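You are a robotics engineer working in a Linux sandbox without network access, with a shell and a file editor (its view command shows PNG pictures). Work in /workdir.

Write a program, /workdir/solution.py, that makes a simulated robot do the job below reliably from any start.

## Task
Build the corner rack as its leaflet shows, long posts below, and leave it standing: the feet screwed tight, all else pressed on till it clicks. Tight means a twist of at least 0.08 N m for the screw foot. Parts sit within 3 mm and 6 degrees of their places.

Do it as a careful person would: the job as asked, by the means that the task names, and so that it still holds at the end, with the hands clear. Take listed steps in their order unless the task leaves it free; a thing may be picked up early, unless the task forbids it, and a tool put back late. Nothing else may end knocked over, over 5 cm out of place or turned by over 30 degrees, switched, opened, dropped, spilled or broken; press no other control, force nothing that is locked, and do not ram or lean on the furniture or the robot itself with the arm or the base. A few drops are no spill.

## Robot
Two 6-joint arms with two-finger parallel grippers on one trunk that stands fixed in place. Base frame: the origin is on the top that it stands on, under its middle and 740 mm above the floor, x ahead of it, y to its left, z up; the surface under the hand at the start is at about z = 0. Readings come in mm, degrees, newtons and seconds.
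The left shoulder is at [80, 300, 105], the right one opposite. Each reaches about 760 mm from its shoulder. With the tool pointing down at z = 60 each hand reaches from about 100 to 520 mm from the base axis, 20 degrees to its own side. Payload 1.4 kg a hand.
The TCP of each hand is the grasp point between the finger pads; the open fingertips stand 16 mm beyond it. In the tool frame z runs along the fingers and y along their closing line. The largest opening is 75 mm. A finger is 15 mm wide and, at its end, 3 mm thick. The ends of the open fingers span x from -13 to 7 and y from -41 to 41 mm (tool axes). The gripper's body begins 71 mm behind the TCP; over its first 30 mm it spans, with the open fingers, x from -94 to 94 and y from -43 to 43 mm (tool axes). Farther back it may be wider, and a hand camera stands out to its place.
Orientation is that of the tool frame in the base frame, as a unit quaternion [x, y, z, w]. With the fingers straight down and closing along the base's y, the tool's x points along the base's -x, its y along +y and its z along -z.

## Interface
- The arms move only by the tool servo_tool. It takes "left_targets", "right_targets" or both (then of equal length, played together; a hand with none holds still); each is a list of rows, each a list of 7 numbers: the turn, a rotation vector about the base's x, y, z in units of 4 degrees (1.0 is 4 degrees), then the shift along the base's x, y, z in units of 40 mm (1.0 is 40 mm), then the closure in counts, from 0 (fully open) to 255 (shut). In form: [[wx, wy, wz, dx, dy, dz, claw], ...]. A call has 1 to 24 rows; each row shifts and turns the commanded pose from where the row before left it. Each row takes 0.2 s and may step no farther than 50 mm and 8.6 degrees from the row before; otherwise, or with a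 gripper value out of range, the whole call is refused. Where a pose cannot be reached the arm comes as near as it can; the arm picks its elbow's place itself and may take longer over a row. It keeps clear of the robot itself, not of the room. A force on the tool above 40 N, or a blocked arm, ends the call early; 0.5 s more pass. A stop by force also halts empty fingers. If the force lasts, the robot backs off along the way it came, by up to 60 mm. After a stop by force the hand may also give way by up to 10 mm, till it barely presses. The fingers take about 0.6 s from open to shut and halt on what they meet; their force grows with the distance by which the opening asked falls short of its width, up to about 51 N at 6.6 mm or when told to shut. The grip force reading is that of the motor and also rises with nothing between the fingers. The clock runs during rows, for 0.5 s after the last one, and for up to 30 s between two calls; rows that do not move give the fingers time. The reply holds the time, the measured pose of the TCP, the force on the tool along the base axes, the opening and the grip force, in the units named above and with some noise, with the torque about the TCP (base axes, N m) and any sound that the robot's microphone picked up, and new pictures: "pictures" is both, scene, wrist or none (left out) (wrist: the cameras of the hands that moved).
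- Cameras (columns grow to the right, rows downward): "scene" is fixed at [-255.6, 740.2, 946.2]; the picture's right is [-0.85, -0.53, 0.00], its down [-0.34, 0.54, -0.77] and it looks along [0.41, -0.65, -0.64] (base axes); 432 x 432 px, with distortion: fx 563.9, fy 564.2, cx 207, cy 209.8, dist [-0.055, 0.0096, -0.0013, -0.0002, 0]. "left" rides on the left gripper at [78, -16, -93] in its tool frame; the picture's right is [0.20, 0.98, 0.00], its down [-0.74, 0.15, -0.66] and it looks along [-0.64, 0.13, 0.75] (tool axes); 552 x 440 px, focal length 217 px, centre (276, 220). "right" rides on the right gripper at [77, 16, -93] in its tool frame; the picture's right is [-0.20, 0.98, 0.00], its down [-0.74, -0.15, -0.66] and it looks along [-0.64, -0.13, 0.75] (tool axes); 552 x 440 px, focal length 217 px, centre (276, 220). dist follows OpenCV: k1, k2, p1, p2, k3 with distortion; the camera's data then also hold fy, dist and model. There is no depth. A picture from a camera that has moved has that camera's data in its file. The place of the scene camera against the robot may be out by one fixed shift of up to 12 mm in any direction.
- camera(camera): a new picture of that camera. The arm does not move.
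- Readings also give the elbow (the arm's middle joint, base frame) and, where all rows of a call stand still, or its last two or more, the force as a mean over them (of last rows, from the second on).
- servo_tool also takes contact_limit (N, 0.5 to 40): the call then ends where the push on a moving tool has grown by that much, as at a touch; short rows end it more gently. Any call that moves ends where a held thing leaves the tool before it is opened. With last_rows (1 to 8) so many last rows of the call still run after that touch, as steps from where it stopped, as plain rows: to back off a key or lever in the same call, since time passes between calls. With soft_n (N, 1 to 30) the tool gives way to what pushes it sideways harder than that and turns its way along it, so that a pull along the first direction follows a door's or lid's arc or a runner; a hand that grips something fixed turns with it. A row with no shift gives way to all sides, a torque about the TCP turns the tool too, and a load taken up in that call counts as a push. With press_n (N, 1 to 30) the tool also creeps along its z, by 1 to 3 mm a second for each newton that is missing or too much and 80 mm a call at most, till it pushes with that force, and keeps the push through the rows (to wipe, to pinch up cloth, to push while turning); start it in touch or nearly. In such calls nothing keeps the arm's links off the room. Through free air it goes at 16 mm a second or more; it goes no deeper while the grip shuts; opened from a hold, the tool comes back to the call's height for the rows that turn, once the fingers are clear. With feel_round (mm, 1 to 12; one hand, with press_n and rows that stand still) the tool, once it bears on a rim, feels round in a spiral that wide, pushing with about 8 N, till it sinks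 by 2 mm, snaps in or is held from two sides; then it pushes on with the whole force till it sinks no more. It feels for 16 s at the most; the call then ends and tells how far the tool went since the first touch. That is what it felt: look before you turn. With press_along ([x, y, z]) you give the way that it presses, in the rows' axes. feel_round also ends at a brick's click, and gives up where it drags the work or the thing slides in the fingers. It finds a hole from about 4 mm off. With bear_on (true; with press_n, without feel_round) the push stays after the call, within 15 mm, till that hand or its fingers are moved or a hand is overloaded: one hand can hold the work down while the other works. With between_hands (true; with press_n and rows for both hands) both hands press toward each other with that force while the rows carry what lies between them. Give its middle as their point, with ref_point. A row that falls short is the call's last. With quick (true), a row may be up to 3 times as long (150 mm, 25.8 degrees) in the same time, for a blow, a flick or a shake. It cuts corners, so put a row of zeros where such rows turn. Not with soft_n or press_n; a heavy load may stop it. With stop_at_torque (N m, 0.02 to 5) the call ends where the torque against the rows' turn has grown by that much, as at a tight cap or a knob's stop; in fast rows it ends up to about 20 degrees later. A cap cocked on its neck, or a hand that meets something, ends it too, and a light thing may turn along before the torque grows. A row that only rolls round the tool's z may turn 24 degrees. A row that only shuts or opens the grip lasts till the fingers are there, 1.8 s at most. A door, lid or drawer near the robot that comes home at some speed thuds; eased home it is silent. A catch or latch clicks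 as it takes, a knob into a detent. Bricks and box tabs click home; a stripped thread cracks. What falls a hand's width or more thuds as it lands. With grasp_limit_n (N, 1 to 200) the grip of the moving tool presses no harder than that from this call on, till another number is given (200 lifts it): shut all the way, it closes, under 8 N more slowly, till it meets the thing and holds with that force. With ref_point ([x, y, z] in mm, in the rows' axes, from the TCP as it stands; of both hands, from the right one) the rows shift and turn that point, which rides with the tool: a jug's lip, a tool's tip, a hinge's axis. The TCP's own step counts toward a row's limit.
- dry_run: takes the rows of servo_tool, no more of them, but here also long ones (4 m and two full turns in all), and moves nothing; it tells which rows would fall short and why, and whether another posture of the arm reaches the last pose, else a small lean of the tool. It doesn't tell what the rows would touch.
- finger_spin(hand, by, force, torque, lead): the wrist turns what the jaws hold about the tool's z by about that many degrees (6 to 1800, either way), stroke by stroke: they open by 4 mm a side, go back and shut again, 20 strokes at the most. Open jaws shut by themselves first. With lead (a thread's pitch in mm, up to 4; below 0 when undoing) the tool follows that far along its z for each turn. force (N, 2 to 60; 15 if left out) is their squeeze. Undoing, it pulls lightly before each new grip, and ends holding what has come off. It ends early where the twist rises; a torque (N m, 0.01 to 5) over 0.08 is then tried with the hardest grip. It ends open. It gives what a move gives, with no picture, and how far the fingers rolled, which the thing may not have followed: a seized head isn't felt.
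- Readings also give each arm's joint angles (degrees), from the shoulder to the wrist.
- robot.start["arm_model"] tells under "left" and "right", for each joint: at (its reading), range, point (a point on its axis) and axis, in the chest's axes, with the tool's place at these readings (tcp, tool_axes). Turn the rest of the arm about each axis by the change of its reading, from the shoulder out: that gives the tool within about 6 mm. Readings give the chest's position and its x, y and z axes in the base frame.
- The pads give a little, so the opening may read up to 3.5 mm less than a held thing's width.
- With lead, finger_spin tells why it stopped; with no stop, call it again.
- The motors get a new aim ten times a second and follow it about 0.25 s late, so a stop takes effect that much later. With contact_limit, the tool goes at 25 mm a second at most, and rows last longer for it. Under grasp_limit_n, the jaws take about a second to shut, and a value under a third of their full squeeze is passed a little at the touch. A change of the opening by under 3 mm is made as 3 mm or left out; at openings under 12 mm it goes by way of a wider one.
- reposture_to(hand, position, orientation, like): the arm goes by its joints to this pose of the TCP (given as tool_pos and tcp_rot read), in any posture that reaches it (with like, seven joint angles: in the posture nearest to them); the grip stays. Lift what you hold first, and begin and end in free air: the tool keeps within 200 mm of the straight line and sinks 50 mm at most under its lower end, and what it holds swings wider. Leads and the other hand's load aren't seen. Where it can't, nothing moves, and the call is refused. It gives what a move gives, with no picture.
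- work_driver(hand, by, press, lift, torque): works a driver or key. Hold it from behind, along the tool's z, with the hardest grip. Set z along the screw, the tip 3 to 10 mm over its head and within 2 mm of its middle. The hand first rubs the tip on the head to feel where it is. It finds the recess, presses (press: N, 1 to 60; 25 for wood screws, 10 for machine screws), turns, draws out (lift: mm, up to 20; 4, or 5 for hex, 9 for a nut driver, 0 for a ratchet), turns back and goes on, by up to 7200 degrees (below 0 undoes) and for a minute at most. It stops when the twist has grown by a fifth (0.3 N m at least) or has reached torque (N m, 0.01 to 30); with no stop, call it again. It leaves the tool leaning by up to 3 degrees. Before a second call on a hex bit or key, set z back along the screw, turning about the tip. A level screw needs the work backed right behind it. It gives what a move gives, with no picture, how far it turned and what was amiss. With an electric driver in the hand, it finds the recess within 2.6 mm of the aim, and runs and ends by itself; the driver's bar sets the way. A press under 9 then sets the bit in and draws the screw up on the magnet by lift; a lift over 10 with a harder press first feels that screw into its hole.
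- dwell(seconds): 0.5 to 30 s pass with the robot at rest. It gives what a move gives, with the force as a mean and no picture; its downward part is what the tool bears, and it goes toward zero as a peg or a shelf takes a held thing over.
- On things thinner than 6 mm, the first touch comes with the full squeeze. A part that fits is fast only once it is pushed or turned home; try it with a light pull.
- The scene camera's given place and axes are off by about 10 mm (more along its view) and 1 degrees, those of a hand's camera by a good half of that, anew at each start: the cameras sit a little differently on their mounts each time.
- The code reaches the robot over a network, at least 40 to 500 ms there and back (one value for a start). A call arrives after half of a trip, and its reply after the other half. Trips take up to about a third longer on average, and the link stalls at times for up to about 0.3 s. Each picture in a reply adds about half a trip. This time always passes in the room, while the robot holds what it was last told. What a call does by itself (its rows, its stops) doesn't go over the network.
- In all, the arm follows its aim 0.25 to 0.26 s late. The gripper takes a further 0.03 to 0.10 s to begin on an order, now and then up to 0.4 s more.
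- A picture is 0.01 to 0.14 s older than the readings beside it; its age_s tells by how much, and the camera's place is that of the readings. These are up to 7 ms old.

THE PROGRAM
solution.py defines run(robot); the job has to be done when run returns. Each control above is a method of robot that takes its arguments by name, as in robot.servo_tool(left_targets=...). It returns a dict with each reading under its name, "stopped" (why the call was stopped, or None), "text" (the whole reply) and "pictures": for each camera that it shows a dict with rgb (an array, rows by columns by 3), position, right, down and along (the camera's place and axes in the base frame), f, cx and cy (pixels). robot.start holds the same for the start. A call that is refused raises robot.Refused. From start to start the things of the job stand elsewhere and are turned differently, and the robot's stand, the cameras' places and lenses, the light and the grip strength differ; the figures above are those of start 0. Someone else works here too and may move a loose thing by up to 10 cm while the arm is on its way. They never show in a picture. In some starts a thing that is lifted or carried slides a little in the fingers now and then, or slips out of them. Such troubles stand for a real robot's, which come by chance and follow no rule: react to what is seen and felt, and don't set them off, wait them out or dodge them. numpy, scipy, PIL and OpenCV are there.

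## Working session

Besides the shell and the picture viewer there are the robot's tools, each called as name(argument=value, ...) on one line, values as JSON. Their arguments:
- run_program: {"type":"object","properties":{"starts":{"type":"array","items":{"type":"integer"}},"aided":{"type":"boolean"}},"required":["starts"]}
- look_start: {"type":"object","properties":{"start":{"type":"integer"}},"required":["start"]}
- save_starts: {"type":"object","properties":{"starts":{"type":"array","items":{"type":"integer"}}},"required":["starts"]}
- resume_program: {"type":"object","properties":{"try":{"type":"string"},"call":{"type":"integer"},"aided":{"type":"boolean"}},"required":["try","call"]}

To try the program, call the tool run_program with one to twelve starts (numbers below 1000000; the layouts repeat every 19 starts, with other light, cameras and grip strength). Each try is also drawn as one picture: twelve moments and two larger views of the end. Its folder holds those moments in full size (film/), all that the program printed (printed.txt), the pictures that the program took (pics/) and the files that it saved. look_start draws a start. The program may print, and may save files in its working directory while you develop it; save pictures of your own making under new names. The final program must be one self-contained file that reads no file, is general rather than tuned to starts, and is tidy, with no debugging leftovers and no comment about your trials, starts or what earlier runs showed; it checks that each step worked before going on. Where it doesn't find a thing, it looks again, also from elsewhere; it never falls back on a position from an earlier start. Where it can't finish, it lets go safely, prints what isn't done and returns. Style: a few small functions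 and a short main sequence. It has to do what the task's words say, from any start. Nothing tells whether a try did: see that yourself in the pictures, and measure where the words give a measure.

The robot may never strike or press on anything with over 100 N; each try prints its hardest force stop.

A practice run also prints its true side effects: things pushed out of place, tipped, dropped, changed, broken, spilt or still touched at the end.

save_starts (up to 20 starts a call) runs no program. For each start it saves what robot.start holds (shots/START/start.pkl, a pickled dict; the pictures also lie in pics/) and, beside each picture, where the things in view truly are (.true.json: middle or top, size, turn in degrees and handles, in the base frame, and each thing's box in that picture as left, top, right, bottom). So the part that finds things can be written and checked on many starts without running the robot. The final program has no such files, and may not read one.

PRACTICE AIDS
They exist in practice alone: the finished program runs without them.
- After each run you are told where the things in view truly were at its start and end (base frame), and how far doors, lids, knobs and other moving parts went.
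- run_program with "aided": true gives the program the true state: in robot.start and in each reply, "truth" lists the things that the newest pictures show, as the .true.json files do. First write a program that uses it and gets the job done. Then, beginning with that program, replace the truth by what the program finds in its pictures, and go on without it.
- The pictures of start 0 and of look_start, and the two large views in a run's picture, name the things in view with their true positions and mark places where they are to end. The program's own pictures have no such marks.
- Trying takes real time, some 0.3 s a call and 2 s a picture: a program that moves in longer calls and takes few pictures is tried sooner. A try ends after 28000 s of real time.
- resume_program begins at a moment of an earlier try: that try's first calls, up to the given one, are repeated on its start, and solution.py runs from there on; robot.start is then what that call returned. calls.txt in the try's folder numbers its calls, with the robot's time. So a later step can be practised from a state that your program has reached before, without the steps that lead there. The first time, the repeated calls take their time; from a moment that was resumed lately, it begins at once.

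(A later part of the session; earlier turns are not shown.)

```bash
cd /workdir; cat src/f_arm.py src/g_plan.py
```

```text
# ---------------------------------------------------------------- driving the arms

BASES = {"left": np.array([60.0, 300.0, 0.0]), "right": np.array([60.0, -300.0, 0.0])}
GIVE = np.degrees(1 / np.array([80.0, 80, 80, 10, 10, 10]))  # degrees off its aim at which a joint gives one N m
PLAY = np.array([1.0, 1.5, 2.0, 4.0, 3.5, 3.0])  # most degrees by which a load and friction hold a joint off its aim
ROW_UNITS, ROW_TURN, QUICK_TURN, ROW_SHIFT = np.array([4, 4, 4, 40, 40, 40]), 7.0, 16.0, 30.0


class Stopped(Trouble):
    """The robot ended a move early."""


class Link:
    """The robot's controls, keeping the newest readings and counting the clicks heard."""

    def __init__(self, robot):
        self.robot, self.state, self.snaps = robot, robot.start, 0
        self.arms = [Arm(self, name) for name in BASES]

    def call(self, control, **arguments):
        try:
            self.state = getattr(self.robot, control)(**arguments)
        except self.robot.Refused as refusal:
            raise Trouble(f"the robot refused {control}: {refusal}") from refusal
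        self.snaps += str(self.state.get("heard")).count("snap")
        return self.state


class Arm:
    """One arm. Poses given to it are true poses; it works out the readings that belong to them."""

    def __init__(self, link, name):
        self.link, self.name, self.base, self.claw, self.table_tone = link, name, BASES[name], 0, None
        self.aim, picture = self.reading, link.state["pictures"][name]
        camera = pose(np.transpose([picture[k] for k in ("right", "down", "along")]), picture["position"])
        self.model = Calibration(self.base, self.reading, inv(self.read_pose) @ camera)

    def read(self, key):
        return self.link.state[f"{self.name}_{key}"]

    @property
    def read_pose(self):
        return pose(Rotation.from_quat(self.read("tcp_rot")).as_matrix(), self.read("tool_pos"))

    @property
    def reading(self):
        return joints_for(self.base, self.read_pose)

    @property
    def pose(self):
        return self.model.true_pose(self.reading)

    @property
    def opening(self):
        return self.read("gripper_width")

    @property
    def other(self):
        return next(arm for arm in self.link.arms if arm is not self)

    def body(self, readings, opening):
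        """The arm's shapes and their poses, from the upper arm to the fingers."""
        *frames, side, tool = self.model.true_links(readings)
        hand = [(SIDE_MOTOR, side), (GRIP_MOTOR, tool), (CAMERAS[self.name], tool), (PALM, tool)]
        return [*zip(LINKS, frames), *hand, *[(FINGERS[s], tool @ shift(y=s * opening / 2)) for s in (1, -1)]]

    def look(self):
        return Shot(self, self.link.robot.camera(camera=self.name)["pictures"][self.name]["rgb"])

    def follow(self, aims, pace=ROW_SHIFT, rest=1, **options):
        """Commands these joint readings one after another, by at most `pace` mm a row, then rests."""
        path = [self.aim]
        for aim in aims:
            path += list(joint_line(path[-1], aim, pace, QUICK_TURN if "quick" in options else ROW_TURN)[1:])
        poses = links(self.base, path + path[-1:] * rest)[-1]
        rows = [[*map(float, step / ROW_UNITS), self.claw] for step in gap(poses[1:], poses[:-1])]
        for first in range(0, len(rows), 24):
            reply = self.link.call("servo_tool", **{f"{self.name}_targets": rows[first:first + 24]}, **options)
            stopped = reply["stopped"] or next((key for key in reply if "out of reach" in key), None)
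            if stopped:
                self.aim, self.other.aim = self.reading, self.other.reading
                raise Stopped(stopped)
        self.aim = path[-1]

    @property
    def lead(self):
        """By how much weight and friction hold the joints off their aims."""
        return np.clip(self.aim - self.reading, -PLAY, PLAY)

    def glide(self, T, pace=10.0):
        """Moves the tool from where it truly is along a straight line, by at most `pace` mm a row."""
        start = self.pose
        step = gap(T, start)
        count = int(max(norm(step[:3]) / (pace / 2), norm(step[3:]) / pace)) + 1
        self.follow(self.model.reading_for(np.array([nudge(start, step * (k + 1) / count) for k in range(count)])) + self.lead)

    def settle(self, T, within=0.7, about=(0, 0, 0)):
        """Brings the tool to a pose and takes out what the joints' friction leaves over at a point of it."""
        for _ in range(8):
            miss = norm(gap(T, self.pose, about).reshape(2, 3)).max()
            if miss < within:
                break
            self.glide(T, np.clip(miss / 3, 3, 10))

    def strain(self, T, force, point=(0, 0, 0)):
        """How far beyond their readings the soft joints must aim for a point of the tool at poses T to push with a force."""
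        readings = self.model.reading_for(T)[..., None, :] + np.eye(7, 6, -1) * 0.01
        work = spot(self.model.true_pose(readings), point) @ force / 1000
        return (GIVE + SAG) * (work[..., 1:] - work[..., :1]) / np.radians(0.01)

    def leaning(self, T, force, point=(0, 0, 0)):
        return self.model.reading_for(T) + self.strain(T, force, point)

    def open_to(self, width):
        claw = claw_for(width)
        if claw != self.claw:
            self.claw = claw
            self.follow([], rest=3, grasp_limit_n=200)

    def grip(self, newtons=200):
        self.claw = 255
        self.follow([], rest=6, grasp_limit_n=newtons)


def claw_for(width):
    return int(round(255 * (1 - min(width, OPEN) / OPEN)))


def joint_line(start, goal, pace, degrees=ROW_TURN):
    """Readings between two postures, close enough together to be rows."""
    if not np.isfinite(goal).all():
        raise Trouble("a goal lies out of reach")
    poses = links((0, 0, 0), np.linspace(start, goal, 21))[-1]
    steps = gap(poses[1:], poses[:-1]) * 20
    return np.linspace(start, goal, int(max(norm(steps[:, :3]).max() / degrees, norm(steps[:, 3:]).max() / pace)) + 2)


# Survey views as distance and heading from the arm's base, height, tilt, roll and side tilt.
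SURVEY = {
    "right": [(420, 18, 180, 22), (430, -4, 180, 22), (330, -6, 165, 9), (230, -8, 160, 4), (150, -8, 150, 6),
              (170, 25, 150, 3), (190, 55, 145, 0), (300, 10, 165, 8), (300, 45, 145, 2), (390, 40, 150, 15),
              (330, 35, 135, 5, 60), (330, 35, 135, 5, -60), (330, 35, 135, 10, 0, 25), (330, 35, 135, 10, 0, -25),
              (400, 32, 135, 35), (270, 30, 140, 0, 30), (270, 30, 140, 0, -30), (340, 62, 140, 5), (420, 58, 150, 20)],
    "left": [(420, -25, 150, 18), (320, -35, 145, 3), (200, -50, 145, 0), (290, -65, 145, 0), (400, -50, 150, 15),
             (270, -45, 130, 0, 60), (270, -45, 130, 0, -60), (270, -45, 130, 5, 0, 25), (270, -45, 130, 5, 0, -25),
             (330, -45, 130, 35)]}
RAISED, PARKED = (337, 0, 165, 10), (250, 0, 200, 20)


def polar(arm, distance, toward, z, *angles):
    """The readings for a tool pose given as in SURVEY."""
    return arm.model.reading_for(tool_at(arm.base + arc(distance, z, [toward])[0], toward, *angles))


def survey(arm):
    """Pictures of the table from above; the arm ends parked."""
    shots = []
    for view in SURVEY[arm.name]:
        arm.follow([polar(arm, *view)])
        shots.append(arm.look())
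    arm.follow([polar(arm, *PARKED)])
    arm.table_tone = table_tone(shots)
    return shots


# ---------------------------------------------------------------- planning

MARGIN, BACK = 16.0, 36.0  # the clearance kept on the way, and the length of a straight approach
SPARE, RISE = 14.0, 28.0  # how much wider than a part the fingers open, and how far it is lifted straight up
SHUT, TIP = 4.0, (-1, 0, 17)  # the opening of fingers that press on something, and where they press
SPINS = turn(2, np.arange(0, 360, 15))


class Scene:
    """The parts of the job and the fixed things around them."""

    def __init__(self, arms):
        self.arms, self.parts, self.fixtures = arms, [], []

    def add(self, name, shape, T, carrier=None):
        self.parts.append(Part(name, shape, T))
        self.parts[-1].hand_to(carrier)
        return self.parts[-1]

    def named(self, name):
        return [part for part in self.parts if part.name == name]

    def loose(self, name):
        return [part for part in self.named(name) if not part.fitted]

    def the(self, name):
        return self.named(name)[0]

    def seated(self, tray, seat):
        """The part that sits at a seat of a tray, if any."""
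        return next((p for p in self.parts if p.fitted and p.carrier is tray and norm(gap(p.offset, seat, p.shape.middle)[3:]) < 5), None)

    def things(self, *left_out):
        """Shapes and poses of the parts, without those that ride on the given parts or arms."""
        return [(p.shape, p.pose) for p in self.parts if not p.lost and not any(map(p.rides_on, left_out))]

    def riding(self, carrier, poses):
        """Shapes and poses of what rides on a part or an arm, were that at the given poses."""
        return [(p.shape, poses @ inv(carrier.pose) @ p.pose) for p in self.parts if p.rides_on(carrier)]

    def besides(self, part):
        return [(p.shape, p.pose) for p in self.parts if not p.lost and p is not part]

    def obstacles(self, arm, *left_out):
        other = arm.other
        return self.things(arm, *left_out) + self.fixtures + [TABLE] + other.body(other.reading, other.opening)

    def blockers(self, arm, *left_out):
        """What may hide things from an arm's camera."""
        other = arm.other
        return self.things(*left_out) + other.body(other.reading, other.opening)

    @contextlib.contextmanager
    def imagined(self):
        """Lets the parts be moved about in thought, and puts them back."""
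        saved = [dict(vars(part)) for part in self.parts]
        try:
            yield
        finally:
            for part, state in zip(self.parts, saved):
                vars(part).update(state)

    def room_for(self, part, poses):
        """The clearance of a part from all else on the table, at each of some poses."""
        return clearances(self.riding(part, poses), self.things(part) + self.fixtures).min(0)

    def free(self, arm, readings):
        """The clearance of an arm and its load at each of some readings."""
        moving = arm.body(readings, arm.opening)[1:] + self.riding(arm, arm.model.true_pose(readings))
        return clearances(moving, self.obstacles(arm)).min(0)


def clearances(moving, obstacles):
    """For each obstacle and each pose of the moving shapes, the distance between them, up to FAR."""
    result = np.full((len(obstacles), *moving[0][1].shape[:-2]), FAR)
    for shape, poses in moving:
        centres, points = spot(poses, shape.middle), None
        for row, (obstacle, T) in zip(result, obstacles):
            back = inv(T)
            near = obstacle.distance(place(back, centres), -np.inf) < shape.reach + FAR
            if near.any():
                points = place(poses, shape.skin) if points is None else points
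                pads = shape.pads if obstacle.reach < 700 else 0  # a wall has no corner to poke between the points
                row[near] = np.minimum(row[near], (obstacle.distance(place(back, points[near])) - pads).min(-1))
    return result


def route(scene, arm, goal):
    """Postures to pass through, the goal included, that keep the arm and its load clear of everything."""
    ends = np.array([arm.aim, goal])
    end_points, end_free = arm.model.true_pose(ends)[:, :3, 3], scene.free(arm, ends)

    def passable(a, b):
        line = joint_line(a, b, 10)
        away = norm(arm.model.true_pose(line)[:, None, :3, 3] - end_points)
        needed = np.minimum((end_free - 2 + 0.15 * away).min(1), MARGIN)
        return all((scene.free(arm, line[k::3]) >= needed[k::3]).all() for k in range(min(3, len(line))))

    def length(a, b):
        return norm((a - b) * [1, 1, 0.8, 0.5, 0.5, 0.3])

    if passable(*ends):
        return [goal]
    for spread in (1.0, 2.0, 3.0):
        vias = ends[0] + np.clip(RANDOM.uniform(-0.4, 1.4, (150, 1)), 0, 1) * (goal - ends[0])
        vias += spread * (RANDOM.normal(size=(150, 6)) * [6, 8, 8, 10, 8, 10] + [0, -10, 0, -3, 0, 0])
        vias = vias[arm.model.room(vias) > 3]
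        vias = vias[scene.free(arm, vias) > MARGIN]
        firsts, lasts = [], []
        for via in vias[np.argsort(length(vias, ends[0]) + length(vias, goal))][:40]:
            first, last = passable(ends[0], via), passable(via, goal)
            if first and last:
                return [via, goal]
            firsts, lasts = firsts + [via] * first, lasts + [via] * last
        for a, b in sorted(itertools.product(firsts, lasts), key=lambda pair: length(*pair))[:15]:
            if passable(a, b):
                return [a, b, goal]
    raise Trouble(f"the {arm.name} arm finds no free way")


class Grips(collections.namedtuple("Grips", "tool style width opening")):
    """Ways to hold a part: the tool's pose in its frame, a cost, the width between the pads and the opening before."""

    @classmethod
    def of(cls, tools, styles, widths, spare=SPARE):
        return cls(np.array(tools), *np.broadcast_arrays(np.zeros(len(tools)) + styles, widths, widths + spare))

    def only(self, chosen):
        return Grips(*(field[chosen] for field in self))


@functools.cache
def grips_for(shape):
    if shape in (TRAY, TOP_TRAY):
        holds = [(side_wall(s, 7.75, 15, [along])[0], 45 * s, abs(along - 75) / 60) for s in (1, -1) for along in (50, 75, 95)]
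        holds += [(arc(SIDE + 8.2, 15, [a])[0], a + 90, abs(a) / 40) for a in ((-12, 0, 12) if shape is TOP_TRAY else (-24, -12, 0, 12, 24))]
        ways = [(tool_at(p, along + flip, tilt) @ shift(z=-8), cost + abs(tilt) / 80)
                for p, along, cost in holds for flip in (0, 180) for tilt in (-25, -12, 0, 12, 24, 36)]
        width = 2.5
    elif shape is RAIL:
        x, bend = RAIL_SOCKETS[0, 0], norm(RAIL_SOCKETS[0])
        ways = [(shift(-x) @ turn(2, a) @ shift(bend, 0, 44.2) @ turn(1, side) @ tool_at((0, 0, 0), 90 + flip, tilt) @ shift(z=-14),
                 abs(a) / 25 + abs(side) / 90 + abs(tilt) / 60)
                for a in (-12, 0, 12) for side in range(-105, 106, 15) for flip in (0, 180) for tilt in (-15, 0, 15, 30, 42)]
        width = 6.4
    else:
        height, depths, width = {FOOT: (22, [12], 27.2), FINIAL: (18, [11], 21.0)}.get(shape, (2 * shape.half[2] - 14, [4, 12], 14.0))
        ways = [(tool_at((0, 0, height), 0, tilt) @ shift(z=-depth), abs(tilt) / 70 + depth / 40)
                for tilt in (-100, -90, -80, -70, -60, -52, -25, -12, 0, 10, 20, 28, 36, 44, 64, 72, 80, 90, 100) for depth in depths]
    return Grips.of(*zip(*ways), width)


def rough_grips(part, count=20000, spare=5.5):
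    """Ways to lift a small part from any side, good enough to lay it down elsewhere."""
    tools = tool_at((0, 0, 0), RANDOM.uniform(0, 360, count), 48 * RANDOM.random(count) ** 0.7, RANDOM.uniform(0, 360, count))
    pieces = [place(part.pose, piece) for piece in part.shape.pieces]
    corners = np.vstack(pieces)
    if part.shape in (FOOT, FINIAL):
        across = tools[:, :3, 1] @ corners.T
        a, b = corners[across.argmin(1)], corners[across.argmax(1)]
    else:
        rods = np.array([piece.reshape(2, -1, 3).mean(1) for piece in pieces])[RANDOM.integers(len(pieces), size=count)]
        along = rods[:, 1] - rods[:, 0]
        tools[:, :3, 1] = unit(np.cross(tools[:, :3, 2], along))
        tools[:, :3, 0] = np.cross(tools[:, :3, 1], tools[:, :3, 2])
        middle = rods[:, 0] + along * RANDOM.uniform(0.15, 0.85, (count, 1))
        a, b = [middle + tools[:, :3, 1] * grips_for(part.shape).width[0] / 2 * s for s in (-1, 1)]
    skew, width, rake = np.abs(np.einsum("ni,nij->jn", b - a, tools[:, :3, :3]))
    tools[:, :3, 3] = (a + b) / 2
    tools = tools @ shift(1 + RANDOM.uniform(-1, 1, count) * np.maximum(3.5 - skew / 2, 0), 0, rake / 2 - TIP[2])
    lowest = place(tools, box((-8, 6), [0], [TIP[2]]))[..., 2].min(1) - np.abs(tools[:, 2, 1]) * ((width + spare) / 2 + 3)
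    bite, slant = np.minimum((lowest - corners[:, 2].min() - 0.5) / -tools[:, 2, 2], 6), np.hypot(skew, rake) / width
    grips = Grips.of(inv(part.pose) @ tools @ shift(z=bite), 3 / np.maximum(bite, 1) + 2 * slant, width, spare)
    return grips.only((bite > 1.5) & (skew < 10) & (slant < 0.5))


def equals(shape):
    """The turns that leave a part as it is."""
    if shape in (LONG_POST, SHORT_POST):
        return np.vstack([SPINS, SPINS @ shift(z=2 * shape.half[2]) @ turn(0, 180)])
    return SPINS if shape in (FOOT, FINIAL) else np.eye(4)[None]


def station_costs(arm, tools, opening, obstacles):
    """How awkward it is to bring the hand to each pose along its fingers and to rise from it; inf if impossible."""
    costs, first, opening = np.zeros(len(tools)), None, np.broadcast_to(opening, len(tools))
    for share, before, after in ((1, 0, 0), (0.3, 0, BACK / 2), (0.3, 0, BACK), (0.3, RISE, 0)):
        possible = np.flatnonzero(np.isfinite(costs))
        readings = arm.model.reading_for(shift(z=before) @ tools[possible] @ shift(z=-after))
        first = readings if first is None else first
        room = np.where(np.abs(readings - first[possible]).max(-1) < 40, arm.model.room(readings), 0)
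        costs[possible] += np.where(room > 2.5, 2 * share / np.maximum(room, 1), np.inf)
        readings, possible = readings[room > 2.5], possible[room > 2.5]
        if len(possible):
            clear = clearances(arm.body(readings, opening[possible])[1:], obstacles)
            costs[possible] += share * np.where(clear > 0.2, 6 / (np.abs(clear) + 2) - 6 / (FAR + 2), np.inf).sum(0)
    return costs


def grip_costs(arm, grips, poses, obstacles):
    """The costs of gripping or letting go a part at each of some poses (rows) in each way (columns)."""
    tools = poses[:, None] @ grips.tool
    return station_costs(arm, tools.reshape(-1, 4, 4), np.tile(grips.opening, len(poses)), obstacles).reshape(tools.shape[:2])


def best_ways(arm, grips, T, obstacles, count=40):
    """The cheapest ways to grip or let go a part at a pose, with what each costs there."""
    costs = grip_costs(arm, grips, T[None], obstacles)[0] + grips.style
    return grips._replace(style=costs).only(np.argsort(costs)[:min(count, np.isfinite(costs).sum())])


class Errand:
    """Bringing a part to a goal with one arm, past the obstacles as they stand now."""

    def __init__(self, scene, arm, part, goal, grips=None):
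        self.arm, self.part, self.obstacles, self.ways = arm, part, scene.obstacles(arm, part), equals(part.shape)
        grips = grips or grips_for(part.shape)
        costs = grip_costs(arm, grips, goal @ self.ways, self.obstacles).min(0) + grips.style
        self.grips = grips._replace(style=costs).only(np.isfinite(costs))
        self.cost, self.grip = self.plan(part.pose)

    def plan(self, T):
        """The cost and the best grip, if the part lay at T."""
        costs = grip_costs(self.arm, self.grips, T @ self.ways, self.obstacles) + self.grips.style
        if not np.isfinite(costs).any():
            return np.inf, None
        way, grip = np.unravel_index(costs.argmin(), costs.shape)
        return costs.min(), self.grips.only(grip)._replace(tool=self.ways[way] @ self.grips.tool[grip])


def errands_for(scene, parts, goal, grips=None):
    """The ways to bring one of some parts to a goal, cheapest first."""
    errands = [Errand(scene, arm, part, goal, grips) for part in parts for arm in scene.arms]
    return sorted(errands, key=lambda errand: (errand.cost, norm(errand.part.middle - errand.arm.base)))


def tips_at(tools, points, opening):
    """Tool poses, turned as given, that have the lowest corner of the fingertips at the level of points and their middle over them."""
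    tips = place(tools, box((-8, 6), (-3 - opening / 2, 3 + opening / 2), [TIP[2]]))
    return shift(*(points - np.c_[tips.mean(1)[:, :2], tips[..., 2].min(1)]).T) @ tools


def touches(arm, points, tilts):
    """Tool poses that set the nearly shut fingertips on any of some points, from various sides."""
    k, toward, tilt, roll = grid(range(len(points)), [-25, 0, 25], tilts, [-90, -45, 0, 45, 90])
    return tips_at(tool_at((0, 0, 0), heading(points[k] - arm.base) + toward, tilt, roll), points[k], SHUT)


def choose_views(scene, arm, points, count, left_out=(), apart_from=()):
    """Readings from which an arm's camera sees the points well, each from another direction."""
    centre, number = points.mean(0), 600
    toward = heading(centre - arm.base) + RANDOM.uniform(-45, 45, number)
    tools = tool_at((0, 0, 0), toward, RANDOM.uniform(-10, 55, number), RANDOM.uniform(-110, 110, number))
    distance = RANDOM.uniform(170, 250, (number, 1)) + norm(points - centre).max() / 2
    tools[:, :3, 3] = centre - (tools @ arm.model.mount @ shift(*(distance * unit(np.array([0, -0.55, 1]))).T))[:, :3, 3]
    readings = arm.model.reading_for(tools)
    readings = readings[arm.model.room(readings) > 5][:120]
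    views = [View(arm, q) for q in readings[scene.free(arm, readings) > FAR - 1][:50]] if len(readings) else []
    if not views:
        return []
    blockers, rays = scene.blockers(arm, *left_out), np.array([v.camera[:3, 3] - centre for v in views])
    worth = np.array([v.sees(points, blockers).mean() for v in views]) * unit(rays)[:, 2].clip(0.3, 0.7) ** 0.5 / norm(rays)
    chosen, taken = [], [unit(p - centre) for p in apart_from]
    for _ in range(count):
        novelty = np.min([norm(np.cross(unit(rays), ray)) for ray in taken], axis=0) if taken else 1
        best = np.argmax(worth * (novelty + 0.1))
        chosen, taken = chosen + [views[best].reading], taken + [unit(rays[best])]
    return chosen
```

```bash
cd /workdir; cat src/h_skills.py src/h_stock.py
```

```text
# ---------------------------------------------------------------- looking, picking and putting

RESTING, LAID_DOWN, IN_HAND = [2, 2, 4, 4, 4, 0.5], [2, 2, 12, 5, 5, 0.5], [1, 6, 1, 3, 0.5, 3]
SOCKET, PEG = 14.0, 12.0  # the depth of a socket, and the length of the peg of a foot or a finial


class Missing(Trouble):
    """A part is not where it was last seen."""

    def __init__(self, part, what="is not where it was"):
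        super().__init__(f"the {part.name} {what}")
        self.part = part


class Unreachable(Trouble):
    """The fingers cannot get at a part."""


def travel(scene, arm, goal):
    """Takes an arm along a free way to the given readings."""
    arm.follow(route(scene, arm, goal))


def park(scene, arm):
    goal = polar(arm, *PARKED)
    if norm(goal - arm.aim) > 3:
        travel(scene, arm, goal)


def park_both(scene):
    for arm in sorted(scene.arms, key=lambda a: -a.pose[2, 3]):
        park(scene, arm)


def refit(scene, part, shots, doubt, axes=np.eye(4)):
    """A part's fit near its known pose; while that is poor, it is tried again from poses round about."""
    blockers = scene.besides(part) + [pair for arm in {s.arm.other for s in shots} for pair in arm.body(arm.reading, arm.opening)]
    best = Fit(part.shape, part.pose, shots, doubt, blockers, (6, 4, 3, 2, 1.5, 1.5), axes)
    for step in RANDOM.normal(size=(12, 6)) * doubt @ np.kron(np.eye(2), axes[:3, :3]).T * np.linspace(0, 1.2, 12)[:, None]:
        if best.quality > 0.6:
            break
        fit = Fit(part.shape, nudge(part.pose, step, part.shape.middle), shots, doubt, blockers, (10, 7, 4, 3, 2, 1.5), axes)
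        if fit.hits > 1.15 * best.hits:
            best = fit
    return best


def measure(scene, part, shots, doubt=RESTING, axes=np.eye(4)):
    """Corrects a part's pose from new pictures."""
    fit = refit(scene, part, shots, doubt, axes=axes)
    print(f"   measure {part.name} q{fit.quality:.2f} h{fit.hits}", gap(fit.pose, part.pose, part.shape.middle))  # DEV
    if fit.quality < 0.4:
        raise Missing(part)
    part.shift_to(fit.pose)


def measure_together(scene, arm, part, tray, shots):
    """Corrects the poses of a held part and of the tray that it goes to. The other hand's camera may be a little out."""
    things, doubts = (part, tray), np.r_[IN_HAND, 1, 1, 4, 4, 4, 2, 1, 1, 1, 2.5, 2.5, 2.5]
    fits = [(k, shot, refit(scene, thing, [shot], ANY_WAY)) for k, thing in enumerate(things) for shot in shots]
    print("   together", part.name, [(k, s.arm.name[0], round(f.quality, 2), f.hits) for k, s, f in fits])  # DEV
    fits = [(k, shot, fit) for k, shot, fit in fits if fit.quality > 0.4 and fit.hits > 20]
    fits = [entry for entry in fits if entry[1].arm is arm or sum(entry[1] is shot for _, shot, _ in fits) == 2]
    for k, thing in enumerate(things):
        if not any(k == seen for seen, _, _ in fits):
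            raise Missing(thing)
    axes, guesses = np.kron(np.eye(2), arm.pose[:3, :3]), [thing.pose for thing in things]
    pinch = spot(inv(part.pose), arm.pose[:3, 3])

    def unpack(x):
        held, base, slip = (x * doubts).reshape(3, 6)
        return [nudge(guesses[0], axes @ held, pinch), nudge(guesses[1], base, TRAY.middle)], nudge(np.eye(4), slip, arm.pose[:3, 3])

    def misses(x):
        poses, slip = unpack(x)
        return np.concatenate([x] + [fit.weights @ gap(fit.pose, poses[k] if shot.arm is arm else slip @ poses[k], things[k].shape.middle)
                                     for k, shot, fit in fits])

    solution = least_squares(misses, np.zeros(18), loss="soft_l1", f_scale=2.5)
    print("      ", solution.x * doubts, round(solution.cost, 1))  # DEV
    for thing, T in zip(things, unpack(solution.x)[0]):
        thing.shift_to(T)


def grasp(scene, arm, part, grip):
    """Shuts the fingers on a part in a given way."""
    arm.open_to(grip.opening)
    travel(scene, arm, arm.model.reading_for(part.pose @ grip.tool @ shift(z=-BACK)))
    measure(scene, part, [arm.look()], ANY_WAY if part.carrier is arm.other else RESTING)
    tool = part.pose @ grip.tool
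    arm.settle(tool @ shift(z=-BACK / 2), 1.5)
    arm.settle(tool, 0.9, (0, 0, 12))
    arm.grip()
    print(f"   gripped {part.name} at {arm.opening} of {grip.width:.1f}", gap(tool, arm.pose))  # DEV
    if not 0.4 * grip.width < arm.opening < grip.width + 3:
        raise Missing(part)
    part.grip = grip


def fetch(scene, arm, part, grip):
    """Picks a part up."""
    grasp(scene, arm, part, grip)
    part.origin, part.carrier, part.offset, part.fitted = part.pose, arm, inv(grip.tool), False
    arm.settle(shift(z=RISE) @ arm.pose, 4)


def release(arm, opening):
    """Opens the fingers and backs the hand off along them."""
    tool = arm.pose
    arm.follow([arm.reading], 6)
    arm.open_to(opening)
    arm.glide(tool @ shift(z=-BACK))


def carry(scene, arm, part, goal):
    """Takes a held part to a little above a goal. Returns the goal, turned as the arm reaches it best."""
    goals = goal @ equals(part.shape)
    costs = station_costs(arm, goals @ part.grip.tool, part.grip.opening, scene.obstacles(arm))
    if not np.isfinite(costs.min()):
        raise Trouble(f"the {part.name} cannot be put in its place as it is held")
    travel(scene, arm, arm.model.reading_for(shift(z=RISE) @ goals[costs.argmin()] @ inv(part.offset)))
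    return goals[costs.argmin()]


def touch_down(arm, tool, point):
    """Lowers a point of the tool on the line to a pose till it meets something. Returns how far above that it is."""
    for height, within in ((SOCKET + 7, 1.5), (SOCKET + 3, 0.6)):
        arm.settle(shift(z=height) @ tool, within, point)
    lead = arm.lead
    for height in np.arange(SOCKET, -7, -2):
        arm.follow([arm.model.reading_for(shift(z=height) @ tool) + lead], 2)
        above = gap(arm.pose, tool, point)[5]
        if above > height + 3:
            break
    print("      down", height, gap(arm.pose, tool, point), arm.read("ft_force"))  # DEV
    return above


def set_down(scene, arm, part, goal):
    """Sets a held part down gently and sees how it lies."""
    goal = carry(scene, arm, part, goal)
    with contextlib.suppress(Missing):
        measure(scene, part, [arm.look()], IN_HAND, arm.pose)
    touch_down(arm, goal @ inv(part.offset), spot(part.offset, part.shape.middle))
    part.carrier, part.offset = None, goal
    release(arm, part.grip.opening)
    measure(scene, part, [arm.look()], LAID_DOWN)


def relocate(scene, part, spots, awkwardness, grips):
    """Moves a part to the best of some poses on the table; `awkwardness` tells what the next step would cost there."""
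    spots, options = spots[scene.room_for(part, spots) > 20][:400], []
    for arm in scene.arms:
        obstacles = scene.obstacles(arm, part)
        ways = best_ways(arm, grips, part.pose, obstacles, 200)
        ways = ways.only(np.unique(np.geomspace(1, max(len(ways.style), 1), 20).astype(int))[:len(ways.style)] - 1)
        for T in spots if len(ways.style) else []:
            costs = grip_costs(arm, ways, T[None], obstacles)[0] + ways.style
            cost = costs.min() + (awkwardness(T) if np.isfinite(costs.min()) else 0)
            if np.isfinite(cost):
                options.append((cost, arm, ways.only(costs.argmin()), T))
                if len(options) % 5 == 0:
                    break
    if not options:
        raise Trouble(f"there is no better place for the {part.name}")
    _, arm, grip, T = min(options, key=lambda option: option[0])
    print("   relocate", part.name, arm.name, part.middle, spot(T, part.shape.middle), np.array([o[0] for o in options]))  # DEV
    fetch(scene, arm, part, grip)
    set_down(scene, arm, part, T)
    park(scene, arm)


def ways_out(scene, arm, part):
    """Free straight moves of a part toward open ground within an arm's reach, best first."""
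    toward, length = grid(np.arange(0, 360, 8), [30, 60, 100, 150, 220])
    paths = part.middle + arc(1, 0, toward)[:, None] * np.linspace(0, length, 16).T[..., None]
    worth = -length / 25 - np.maximum(np.abs(norm(paths[:, -1] - arm.base) - 290) - 110, 0)
    for shape, T in scene.things(part) + scene.fixtures:
        room = shape.distance(place(inv(T), paths), 100)
        worth -= np.maximum((80 if shape.half[2] > 100 else 40) - room[:, -1], 0)
        worth[room.min(1) < np.minimum(room[:, 0] - 1, 13)] = -np.inf
    return (paths[:, -1] - part.middle)[np.argsort(-worth)[:min(40, np.isfinite(worth).sum())]]


def push_out(scene, part, count=1500, opening=8):
    """Pushes a part that the fingers cannot get round some way toward open ground."""
    arm, corners = min(scene.arms, key=lambda a: norm(part.middle - a.base)), place(part.pose, part.shape.skin)
    tools = tool_at((0, 0, 0), RANDOM.uniform(0, 360, count), RANDOM.uniform(0, 40, count), RANDOM.uniform(0, 360, count))
    for move in ways_out(scene, arm, part):
        behind = part.middle + unit(move) * (((corners - part.middle) @ unit(move)).min() - 14)
        starts = tips_at(tools, np.r_[behind[:2], corners[:, 2].min() + 3], opening)
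        stroke = unit(move) * (min(norm(move), 70) + 7)
        costs = station_costs(arm, starts, opening, scene.obstacles(arm))
        for share in (0.3, 0.65, 1):
            possible = np.isfinite(costs)
            costs[possible] += station_costs(arm, shift(*share * stroke) @ starts[possible], opening, scene.obstacles(arm, part))
        if np.isfinite(costs.min()):
            break
    else:
        raise Unreachable(f"the fingers cannot get at the {part.name}")
    tool, before = starts[costs.argmin()], part.middle
    print("   push out", part.name, part.middle, move, costs.min())  # DEV
    arm.open_to(opening)
    travel(scene, arm, arm.model.reading_for(tool @ shift(z=-BACK)))
    measure(scene, part, [arm.look()])
    tool = shift(*(part.middle - before) * [1, 1, 0]) @ tool
    arm.settle(tool @ shift(z=-BACK / 2), 1.5)
    arm.settle(tool, 0.9, TIP)
    for share in np.linspace(0.25, 1, 4):
        arm.glide(shift(*share * stroke) @ tool, 4)
    arm.glide(shift(*(stroke - 3 * unit(move))) @ tool @ shift(z=-BACK))
    part.pose, part.lost = shift(*stroke) @ part.pose, True


# ---------------------------------------------------------------- keeping track of the parts

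def look_over(scene, shots, near):
    """New pictures of the spots of the table that too few pictures show, those near a given point first."""
    spots = np.stack(grid(np.arange(130, 600, 20), np.arange(-570, 250, 20), [10.0]), 1)
    spots[BLOCK.distance(place(inv(scene.the("block").pose), spots)) < 0, 2] += BLOCK_TOP
    spots = spots[np.min([shape.distance(place(inv(T), spots)) for shape, T in scene.things() + scene.fixtures], 0) > 6]
    counts = sum(s.sees(spots, scene.things()) & (norm(spots - s.camera[:3, 3]) < 380) for s in shots)
    poor, added = spots[counts < 4], []
    for _ in range(3):
        if len(poor) == 0:
            break
        patches = norm(poor[:, None] - poor) < 75
        patch = patches[np.argmax(patches.sum(1) / (100 + norm(poor - near)) ** 2)]
        arm = min(scene.arms, key=lambda a: norm(poor[patch].mean(0) - a.base))
        for reading in choose_views(scene, arm, poor[patch], 3):
            travel(scene, arm, reading)
            added.append(arm.look())
        park(scene, arm)
        poor = poor[~patch]
    return added


def find_small_parts(scene, shots):
    """Finds lost parts by their colour."""
    for tint in (BRASS, BLACK):
        lost = sorted((p for p in scene.parts if p.lost and p.shape.tint is tint), key=lambda p: p.shape is RAIL)
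        if lost:
            top = 120 if any("post" in p.name for p in lost) else 62
            cloud = Cloud(shots, tint, (110, -590, 1), (610, 260, top), scene.things() + scene.fixtures[:3])
        for part in lost * 2:
            fit = part.lost and find_loose(part.shape, cloud, scene.things())
            if fit:
                part.carrier, part.offset, part.lost = None, rested(part.shape, fit.pose), False
                cloud.remove(part.shape, part.pose)


def find_tray(tray, shots):
    """Finds a lost tray by its holes."""
    fits = [trays_in(shot, tray.middle[2] if tray.fitted else 15).get(tray.name.split()[0]) for shot in shots]
    if any(fits):
        tray.shift_to(max(filter(None, fits), key=lambda fit: fit.hits).pose)
        tray.lost = False


def seek(scene, shots):
    """Finds the lost parts, looking again from elsewhere as long as one is missing."""
    new = shots
    for _ in range(5):
        for part in scene.parts:
            if part.lost and "tray" in part.name:
                find_tray(part, new)
        find_small_parts(scene, shots)
        lost = [p for p in scene.parts if p.lost]
        print("   seek: lost", [p.name for p in lost], len(shots))  # DEV
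        if not lost:
            return
        new = look_over(scene, shots, lost[0].middle)
        shots = shots + new
    raise Trouble(f"the {lost[0].name} is nowhere to be seen")


def take_stock(scene, near):
    """Looks at the things around a point again, and seeks those that are not where they were."""
    shots, block = look_over(scene, [], near), scene.the("block")
    for part in sorted(scene.parts, key=lambda p: -p.shape.reach):
        covered = any(p.carrier is part and p.fitted and "tray" in p.name for p in scene.parts)
        if part.lost or covered or part.fast and "tray" not in part.name:
            continue
        views = best_views(shots, part.shape, part.pose, scene.besides(part), 3)
        if len(views) < 3 or views[-1].sees(place(part.pose, part.shape.skin[::5]), scene.besides(part)).mean() < 0.5:
            continue
        fit = refit(scene, part, views, FLAT if part is block else RESTING)
        print(f"   stock {part.name} q{fit.quality:.2f} h{fit.hits}", gap(fit.pose, part.pose, part.shape.middle)) if fit.quality < 0.55 else 0  # DEV
        if part is block:
            part.pose = max(fit, fit if fit.quality > 0.4 else find_block(shots), key=lambda f: f.hits).pose
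        elif fit.quality < 0.4:
            part.lost, part.fitted = True, part.fast
        elif not part.fitted or "tray" in part.name:
            part.shift_to(fit.pose)
    seek(scene, shots)


def first_stock(link):
    """Surveys the table, calibrates the arms and finds all parts."""
    for arm in link.arms:
        arm.follow([polar(arm, *RAISED)])
    left, right = shots = [survey(arm) for arm in link.arms]
    sightings = [Sighting(name, shot, fit) for shot in left + right for name, fit in trays_in(shot).items()]
    trays = calibrate(link.arms, sightings, [fingertip_pixels(own) for own in shots])
    for shot in left + right:
        shot.locate()
    scene = Scene(link.arms)
    scene.fixtures = find_fixtures(left + right, trays)
    for name, shape in (("grey", TRAY), ("pink", TRAY), ("white", TOP_TRAY)):
        scene.add(f"{name} tray", shape, trays.get(name, shift(300))).lost = name not in trays
    block = scene.add("block", BLOCK, find_block(right).pose)
    for name, shape, z in (("foot", FOOT, 9), ("short post", SHORT_POST, 5), ("long post", LONG_POST, 5)):
        for y in BLOCK_COLUMNS:
            scene.add(name, shape, block.pose @ shift(BLOCK_ROWS[name], y, z), block)
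    for name, shape in [("guard rail", RAIL)] + [("finial", FINIAL)] * 3:
        scene.add(name, shape, block.pose).lost = True
    seek(scene, left + right)
    return scene
```

```bash
cd /workdir; cat src/i_feet.py src/j_flip.py
```

```text
# ---------------------------------------------------------------- screwing the feet in

FOOT_GRIP, FOOT_PUSH, HOLD_DOWN = 13, 3.0, 10.0  # newtons; the light grip slips on a tight foot before its thread can strip
FREE_TURNS, MOST_TURNS, TIGHT = 2000, 3400, 0.14  # degrees; N m on top of the twist of a running foot
HOLD_POINTS = np.array([[30, 0, 0], [55, 0, 0], [55, 30, 0], [55, -30, 0], [78, 0, 0], [78, 28, 0], [78, -28, 0], [78, 55, 0], [78, -55, 0]])
TOOL_OVER_TRAY, ROLLS = 22.0, np.arange(-105, 106, 15)


def socket_tool(arm, tray, socket, height, roll):
    """The tool upright over a socket of the tray that lies upside down."""
    point = spot(tray, [*socket, -height])
    return tool_at(point, heading(point - arm.base), 0, roll)


def plan_screwing(scene, arm, tray, T, socket):
    """Cost, rolls of a stroke and the other hand's pose for screwing a foot into the tray if it lay at T."""
    obstacles = scene.things(tray, arm) + scene.riding(tray, T) + scene.fixtures + [TABLE]
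    tools = socket_tool(arm, T, socket, TOOL_OVER_TRAY, ROLLS)
    free = np.isfinite(station_costs(arm, tools, 42, obstacles))
    points = HOLD_POINTS[norm(HOLD_POINTS[:, :2] - socket) > 60]
    holds = touches(arm.other, place(T, points), [20, 30, 40, 48])
    costs = station_costs(arm.other, shift(z=6) @ holds, SHUT, obstacles)
    costs += np.abs(arm.other.strain(holds, HOLD_DOWN * UP, TIP)).max(-1) / 10
    holds, costs = holds[np.isfinite(costs)], costs[np.isfinite(costs)]
    best = np.inf, None, None
    if free.any() and len(holds):
        holder, apart = arm.other.body(arm.other.model.reading_for(holds), SHUT)[2:], np.zeros((len(ROLLS), len(holds)))
        for k in np.flatnonzero(free):
            readings = arm.model.reading_for(np.array([tools[k], shift(z=BACK) @ tools[k]]))
            apart[k] = clearances(holder, [pair for q in readings for pair in arm.body(q, 42)[2:]]).min(0)
        for first, last in itertools.combinations(range(len(ROLLS)), 2):
            least = apart[first:last + 1].min(0)
            total = np.where(least > 10, costs + 25 / (np.abs(least) + 1) + 30 / (last - first), np.inf)
            if last - first > 3 and total.min() < best[0]:
                best = total.min(), ROLLS[first:last + 1], holds[total.argmin()]
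    return best


def hover_over(scene, arm, tray, tool):
    """Brings the nearly shut fingertips over a pose on a tray. Returns that pose as the tray is seen from there."""
    tool = inv(tray.pose) @ tool
    arm.open_to(SHUT)
    travel(scene, arm, arm.model.reading_for(shift(z=RISE) @ tray.pose @ tool))
    measure(scene, tray, [arm.look()], FLAT)
    return tray.pose @ tool


def twist(arm, tools):
    """Turns the gripped foot through these poses, bearing on it. Returns the twist that the wrist feels then."""
    arm.follow(arm.leaning(tools, -FOOT_PUSH * UP), quick=True)
    return arm.read("ft_torque")[2]


def screw_tight(scene, arm, foot, rolls):
    """Turns the gripped foot in, stroke by stroke; near the thread's end in short steps, till the twist rises."""
    tray, socket, height, running = foot.carrier, foot.offset[:2, 3], arm.pose[2, 3] - foot.carrier.pose[2, 3], [0.05]
    for stroke in itertools.count(1):
        tools = socket_tool(arm, tray.pose, socket, height, rolls)
        brisk = np.clip((FREE_TURNS - foot.turned) // 15, 0, len(rolls) - 1)
        foot.turned += np.ptp(rolls)
        if brisk:
            running.append(twist(arm, tools[1:brisk + 1]))
        for k in range(brisk + 1, len(rolls)):
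            felt = twist(arm, tools[k:k + 1])
            print("      ", foot.turned - np.ptp(rolls) + 15 * k, felt, (arm.aim - arm.reading)[5].round(2), arm.pose[:3, 3] - tools[0, :3, 3]) if felt > 0.12 else 0  # DEV
            if felt > np.median(running) + TIGHT:
                return
        if foot.turned > MOST_TURNS:
            foot.fitted, foot.turned = False, 0
            raise Trouble("a foot does not come tight")
        height = TOOL_OVER_TRAY
        back = arm.model.reading_for(socket_tool(arm, tray.pose, socket, height, rolls[::-1]))
        arm.claw = claw_for(42)
        arm.follow([arm.aim, arm.aim, *back], 6, quick=True)
        if stroke % 3 == 0:
            measure(scene, tray, [arm.look()], FLAT)
        arm.claw = 255
        arm.follow([arm.model.reading_for(socket_tool(arm, tray.pose, socket, height, rolls[0]))], rest=5, grasp_limit_n=FOOT_GRIP)


def foot_grips(scene):
    """Ways to hold the tray by a foot that is screwed in."""
    tools = tool_at((0, 0, 22), 0, np.array([-12, 0, 10, 20])) @ shift(z=-10)
    tools = [foot.offset @ spin @ tool for foot in scene.named("foot") if foot.fast for spin in SPINS[::2] for tool in tools]
    return Grips.of(tools, 0, grips_for(FOOT).width[0])


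def handy_spots(tray, socket):
    """Poses of the upturned tray with a socket near the right arm and the rest toward the left one, handiest first."""
    x, y, toward = grid(np.arange(220, 421, 25), np.arange(-290, -89, 25), np.arange(45, 136, 15))
    spots = shift(x, y, TRAY_HEIGHT) @ turn(2, toward + heading(SOCKETS.mean(0) - socket)) @ turn(0, 180) @ shift(*-socket)
    return spots[np.argsort(np.hypot(x - 290, y + 210) + np.abs(toward - 90))]


def start_foot(scene, tray, seat, rolls, hold):
    """Fetches a foot and sets it on a socket of the tray, which the left hand holds down."""
    holder, arm = scene.arms
    upright = grips_for(FOOT).only(lean(grips_for(FOOT).tool) > 179)
    feet = [foot for foot in scene.loose("foot") if foot.carrier is tray] or scene.loose("foot")
    errand = min((Errand(scene, arm, foot, tray.pose @ seat, upright) for foot in feet), key=lambda e: e.cost)
    if errand.grip is None:
        raise Trouble("no foot can be taken from above")
    foot = errand.part
    fetch(scene, arm, foot, errand.grip)
    hold_down(scene, holder, tray, hold)
    hover = socket_tool(arm, tray.pose, seat[:2, 3], foot.offset[2, 3] + RISE - PEG, rolls[0])
    travel(scene, arm, arm.model.reading_for(hover))
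    measure_together(scene, arm, foot, tray, [arm.look(), holder.look()])
    seat = seat @ turn(2, heading((inv(tray.pose @ seat) @ hover @ foot.offset)[:3, 0]))
    touch_down(arm, tray.pose @ seat @ inv(foot.offset), foot.offset[:3, 3])
    foot.fit(tray, seat)
    return foot


def hold_down(scene, arm, tray, tool):
    tool = hover_over(scene, arm, tray, tool)
    arm.settle(shift(z=3) @ tool, 1.5)
    arm.follow([arm.leaning(tool, -HOLD_DOWN * UP, TIP)], 8)


def screw_foot(scene, socket):
    """Screws a foot into a socket of the upturned grey tray."""
    tray, (holder, arm), seat = scene.the("grey tray"), scene.arms, shift(*socket, PEG) @ turn(0, 180)
    foot, (cost, rolls, hold) = scene.seated(tray, seat), plan_screwing(scene, arm, tray, tray.pose, socket)
    if cost > 9 and any(part.fast for part in scene.parts):
        relocate(scene, tray, handy_spots(tray, socket), lambda T: plan_screwing(scene, arm, tray, T, socket)[0], foot_grips(scene))
        cost, rolls, hold = plan_screwing(scene, arm, tray, tray.pose, socket)
    if hold is None:
        raise Trouble("the hands cannot get at a socket of the grey tray")
    if foot is None:
        foot = start_foot(scene, tray, seat, rolls, hold)
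    elif not foot.fast:
        hold_down(scene, holder, tray, hold)
        tool = socket_tool(arm, tray.pose, socket, TOOL_OVER_TRAY + 4, rolls[0])
        grasp(scene, arm, tray, foot.grip._replace(tool=inv(tray.pose) @ tool))
        arm.grip(FOOT_GRIP)
    screw_tight(scene, arm, foot, rolls)
    foot.fast = True


# ---------------------------------------------------------------- turning the grey tray over

FOOT_HEIGHT = 16.0


def plan_handover(scene, tray, site):
    """A pose in the air, on edge, at which the right hand can give the tray by a foot and the left take it by its wall."""
    (left, right), count = scene.arms, 150
    obstacles = scene.things(tray) + scene.fixtures + [TABLE]
    gives, takes = best_ways(right, foot_grips(scene), tray.pose, obstacles, 60), best_ways(left, grips_for(TRAY), site, obstacles)
    x, y, z, toward, tilt, spin = RANDOM.uniform([230, -70, 150, 55, 60, 0], [380, 70, 240, 125, 110, 360], (count, 6)).T
    poses = shift(x, y, z) @ turn(2, toward) @ turn(1, tilt) @ turn(2, spin) @ shift(*-TRAY.middle)
    poses = poses[scene.room_for(tray, poses) > FAR - 1]
    levers = (spot(poses, TRAY.middle)[:, None] - (poses[:, None] @ gives.tool)[..., :3, 3])
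    unscrewing = np.abs((np.cross(levers, UP) * poses[:, None, :3, 2]).sum(-1))
    giving = grip_costs(right, gives, poses, obstacles) + gives.style + unscrewing / 15 + (levers[..., 2] > 0) * 9
    taking = grip_costs(left, takes, poses, obstacles) + takes.style
    costs = giving[:, :, None] + taking[:, None, :]
    for index in np.argsort(costs, axis=None)[:min(400, np.isfinite(costs).sum())]:
        k, give, take = np.unravel_index(index, costs.shape)
        giver = right.body(right.model.reading_for(poses[k] @ gives.tool[give]), gives.opening[give])
        taker = left.body(left.model.reading_for(poses[k] @ takes.tool[take] @ shift(z=[0, -BACK])), takes.opening[take])
        if clearances(taker, giver).min() > FAR - 1:
            print("   handover", costs.min(), costs[k, give, take], spot(poses[k], TRAY.middle), poses[k][:3, 2], unscrewing[k, give])  # DEV
            return poses[k], gives.only(give), takes.only(take)
    raise Trouble("the hands find no way to turn the grey tray over")


def turn_over(scene, tray, site):
    """Passes the grey tray from hand to hand and stands it on its feet."""
    left, right = scene.arms
    in_air, give, take = plan_handover(scene, tray, site)
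    fetch(scene, right, tray, give)
    travel(scene, right, right.model.reading_for(in_air @ give.tool))
    measure(scene, tray, [right.look()], IN_HAND, right.pose)
    right.settle(in_air @ inv(tray.offset), 3)
    grasp(scene, left, tray, take)
    tray.origin, tray.carrier, tray.offset = site, left, inv(take.tool)
    release(right, give.opening)
    park(scene, right)
    set_down(scene, left, tray, site)
```

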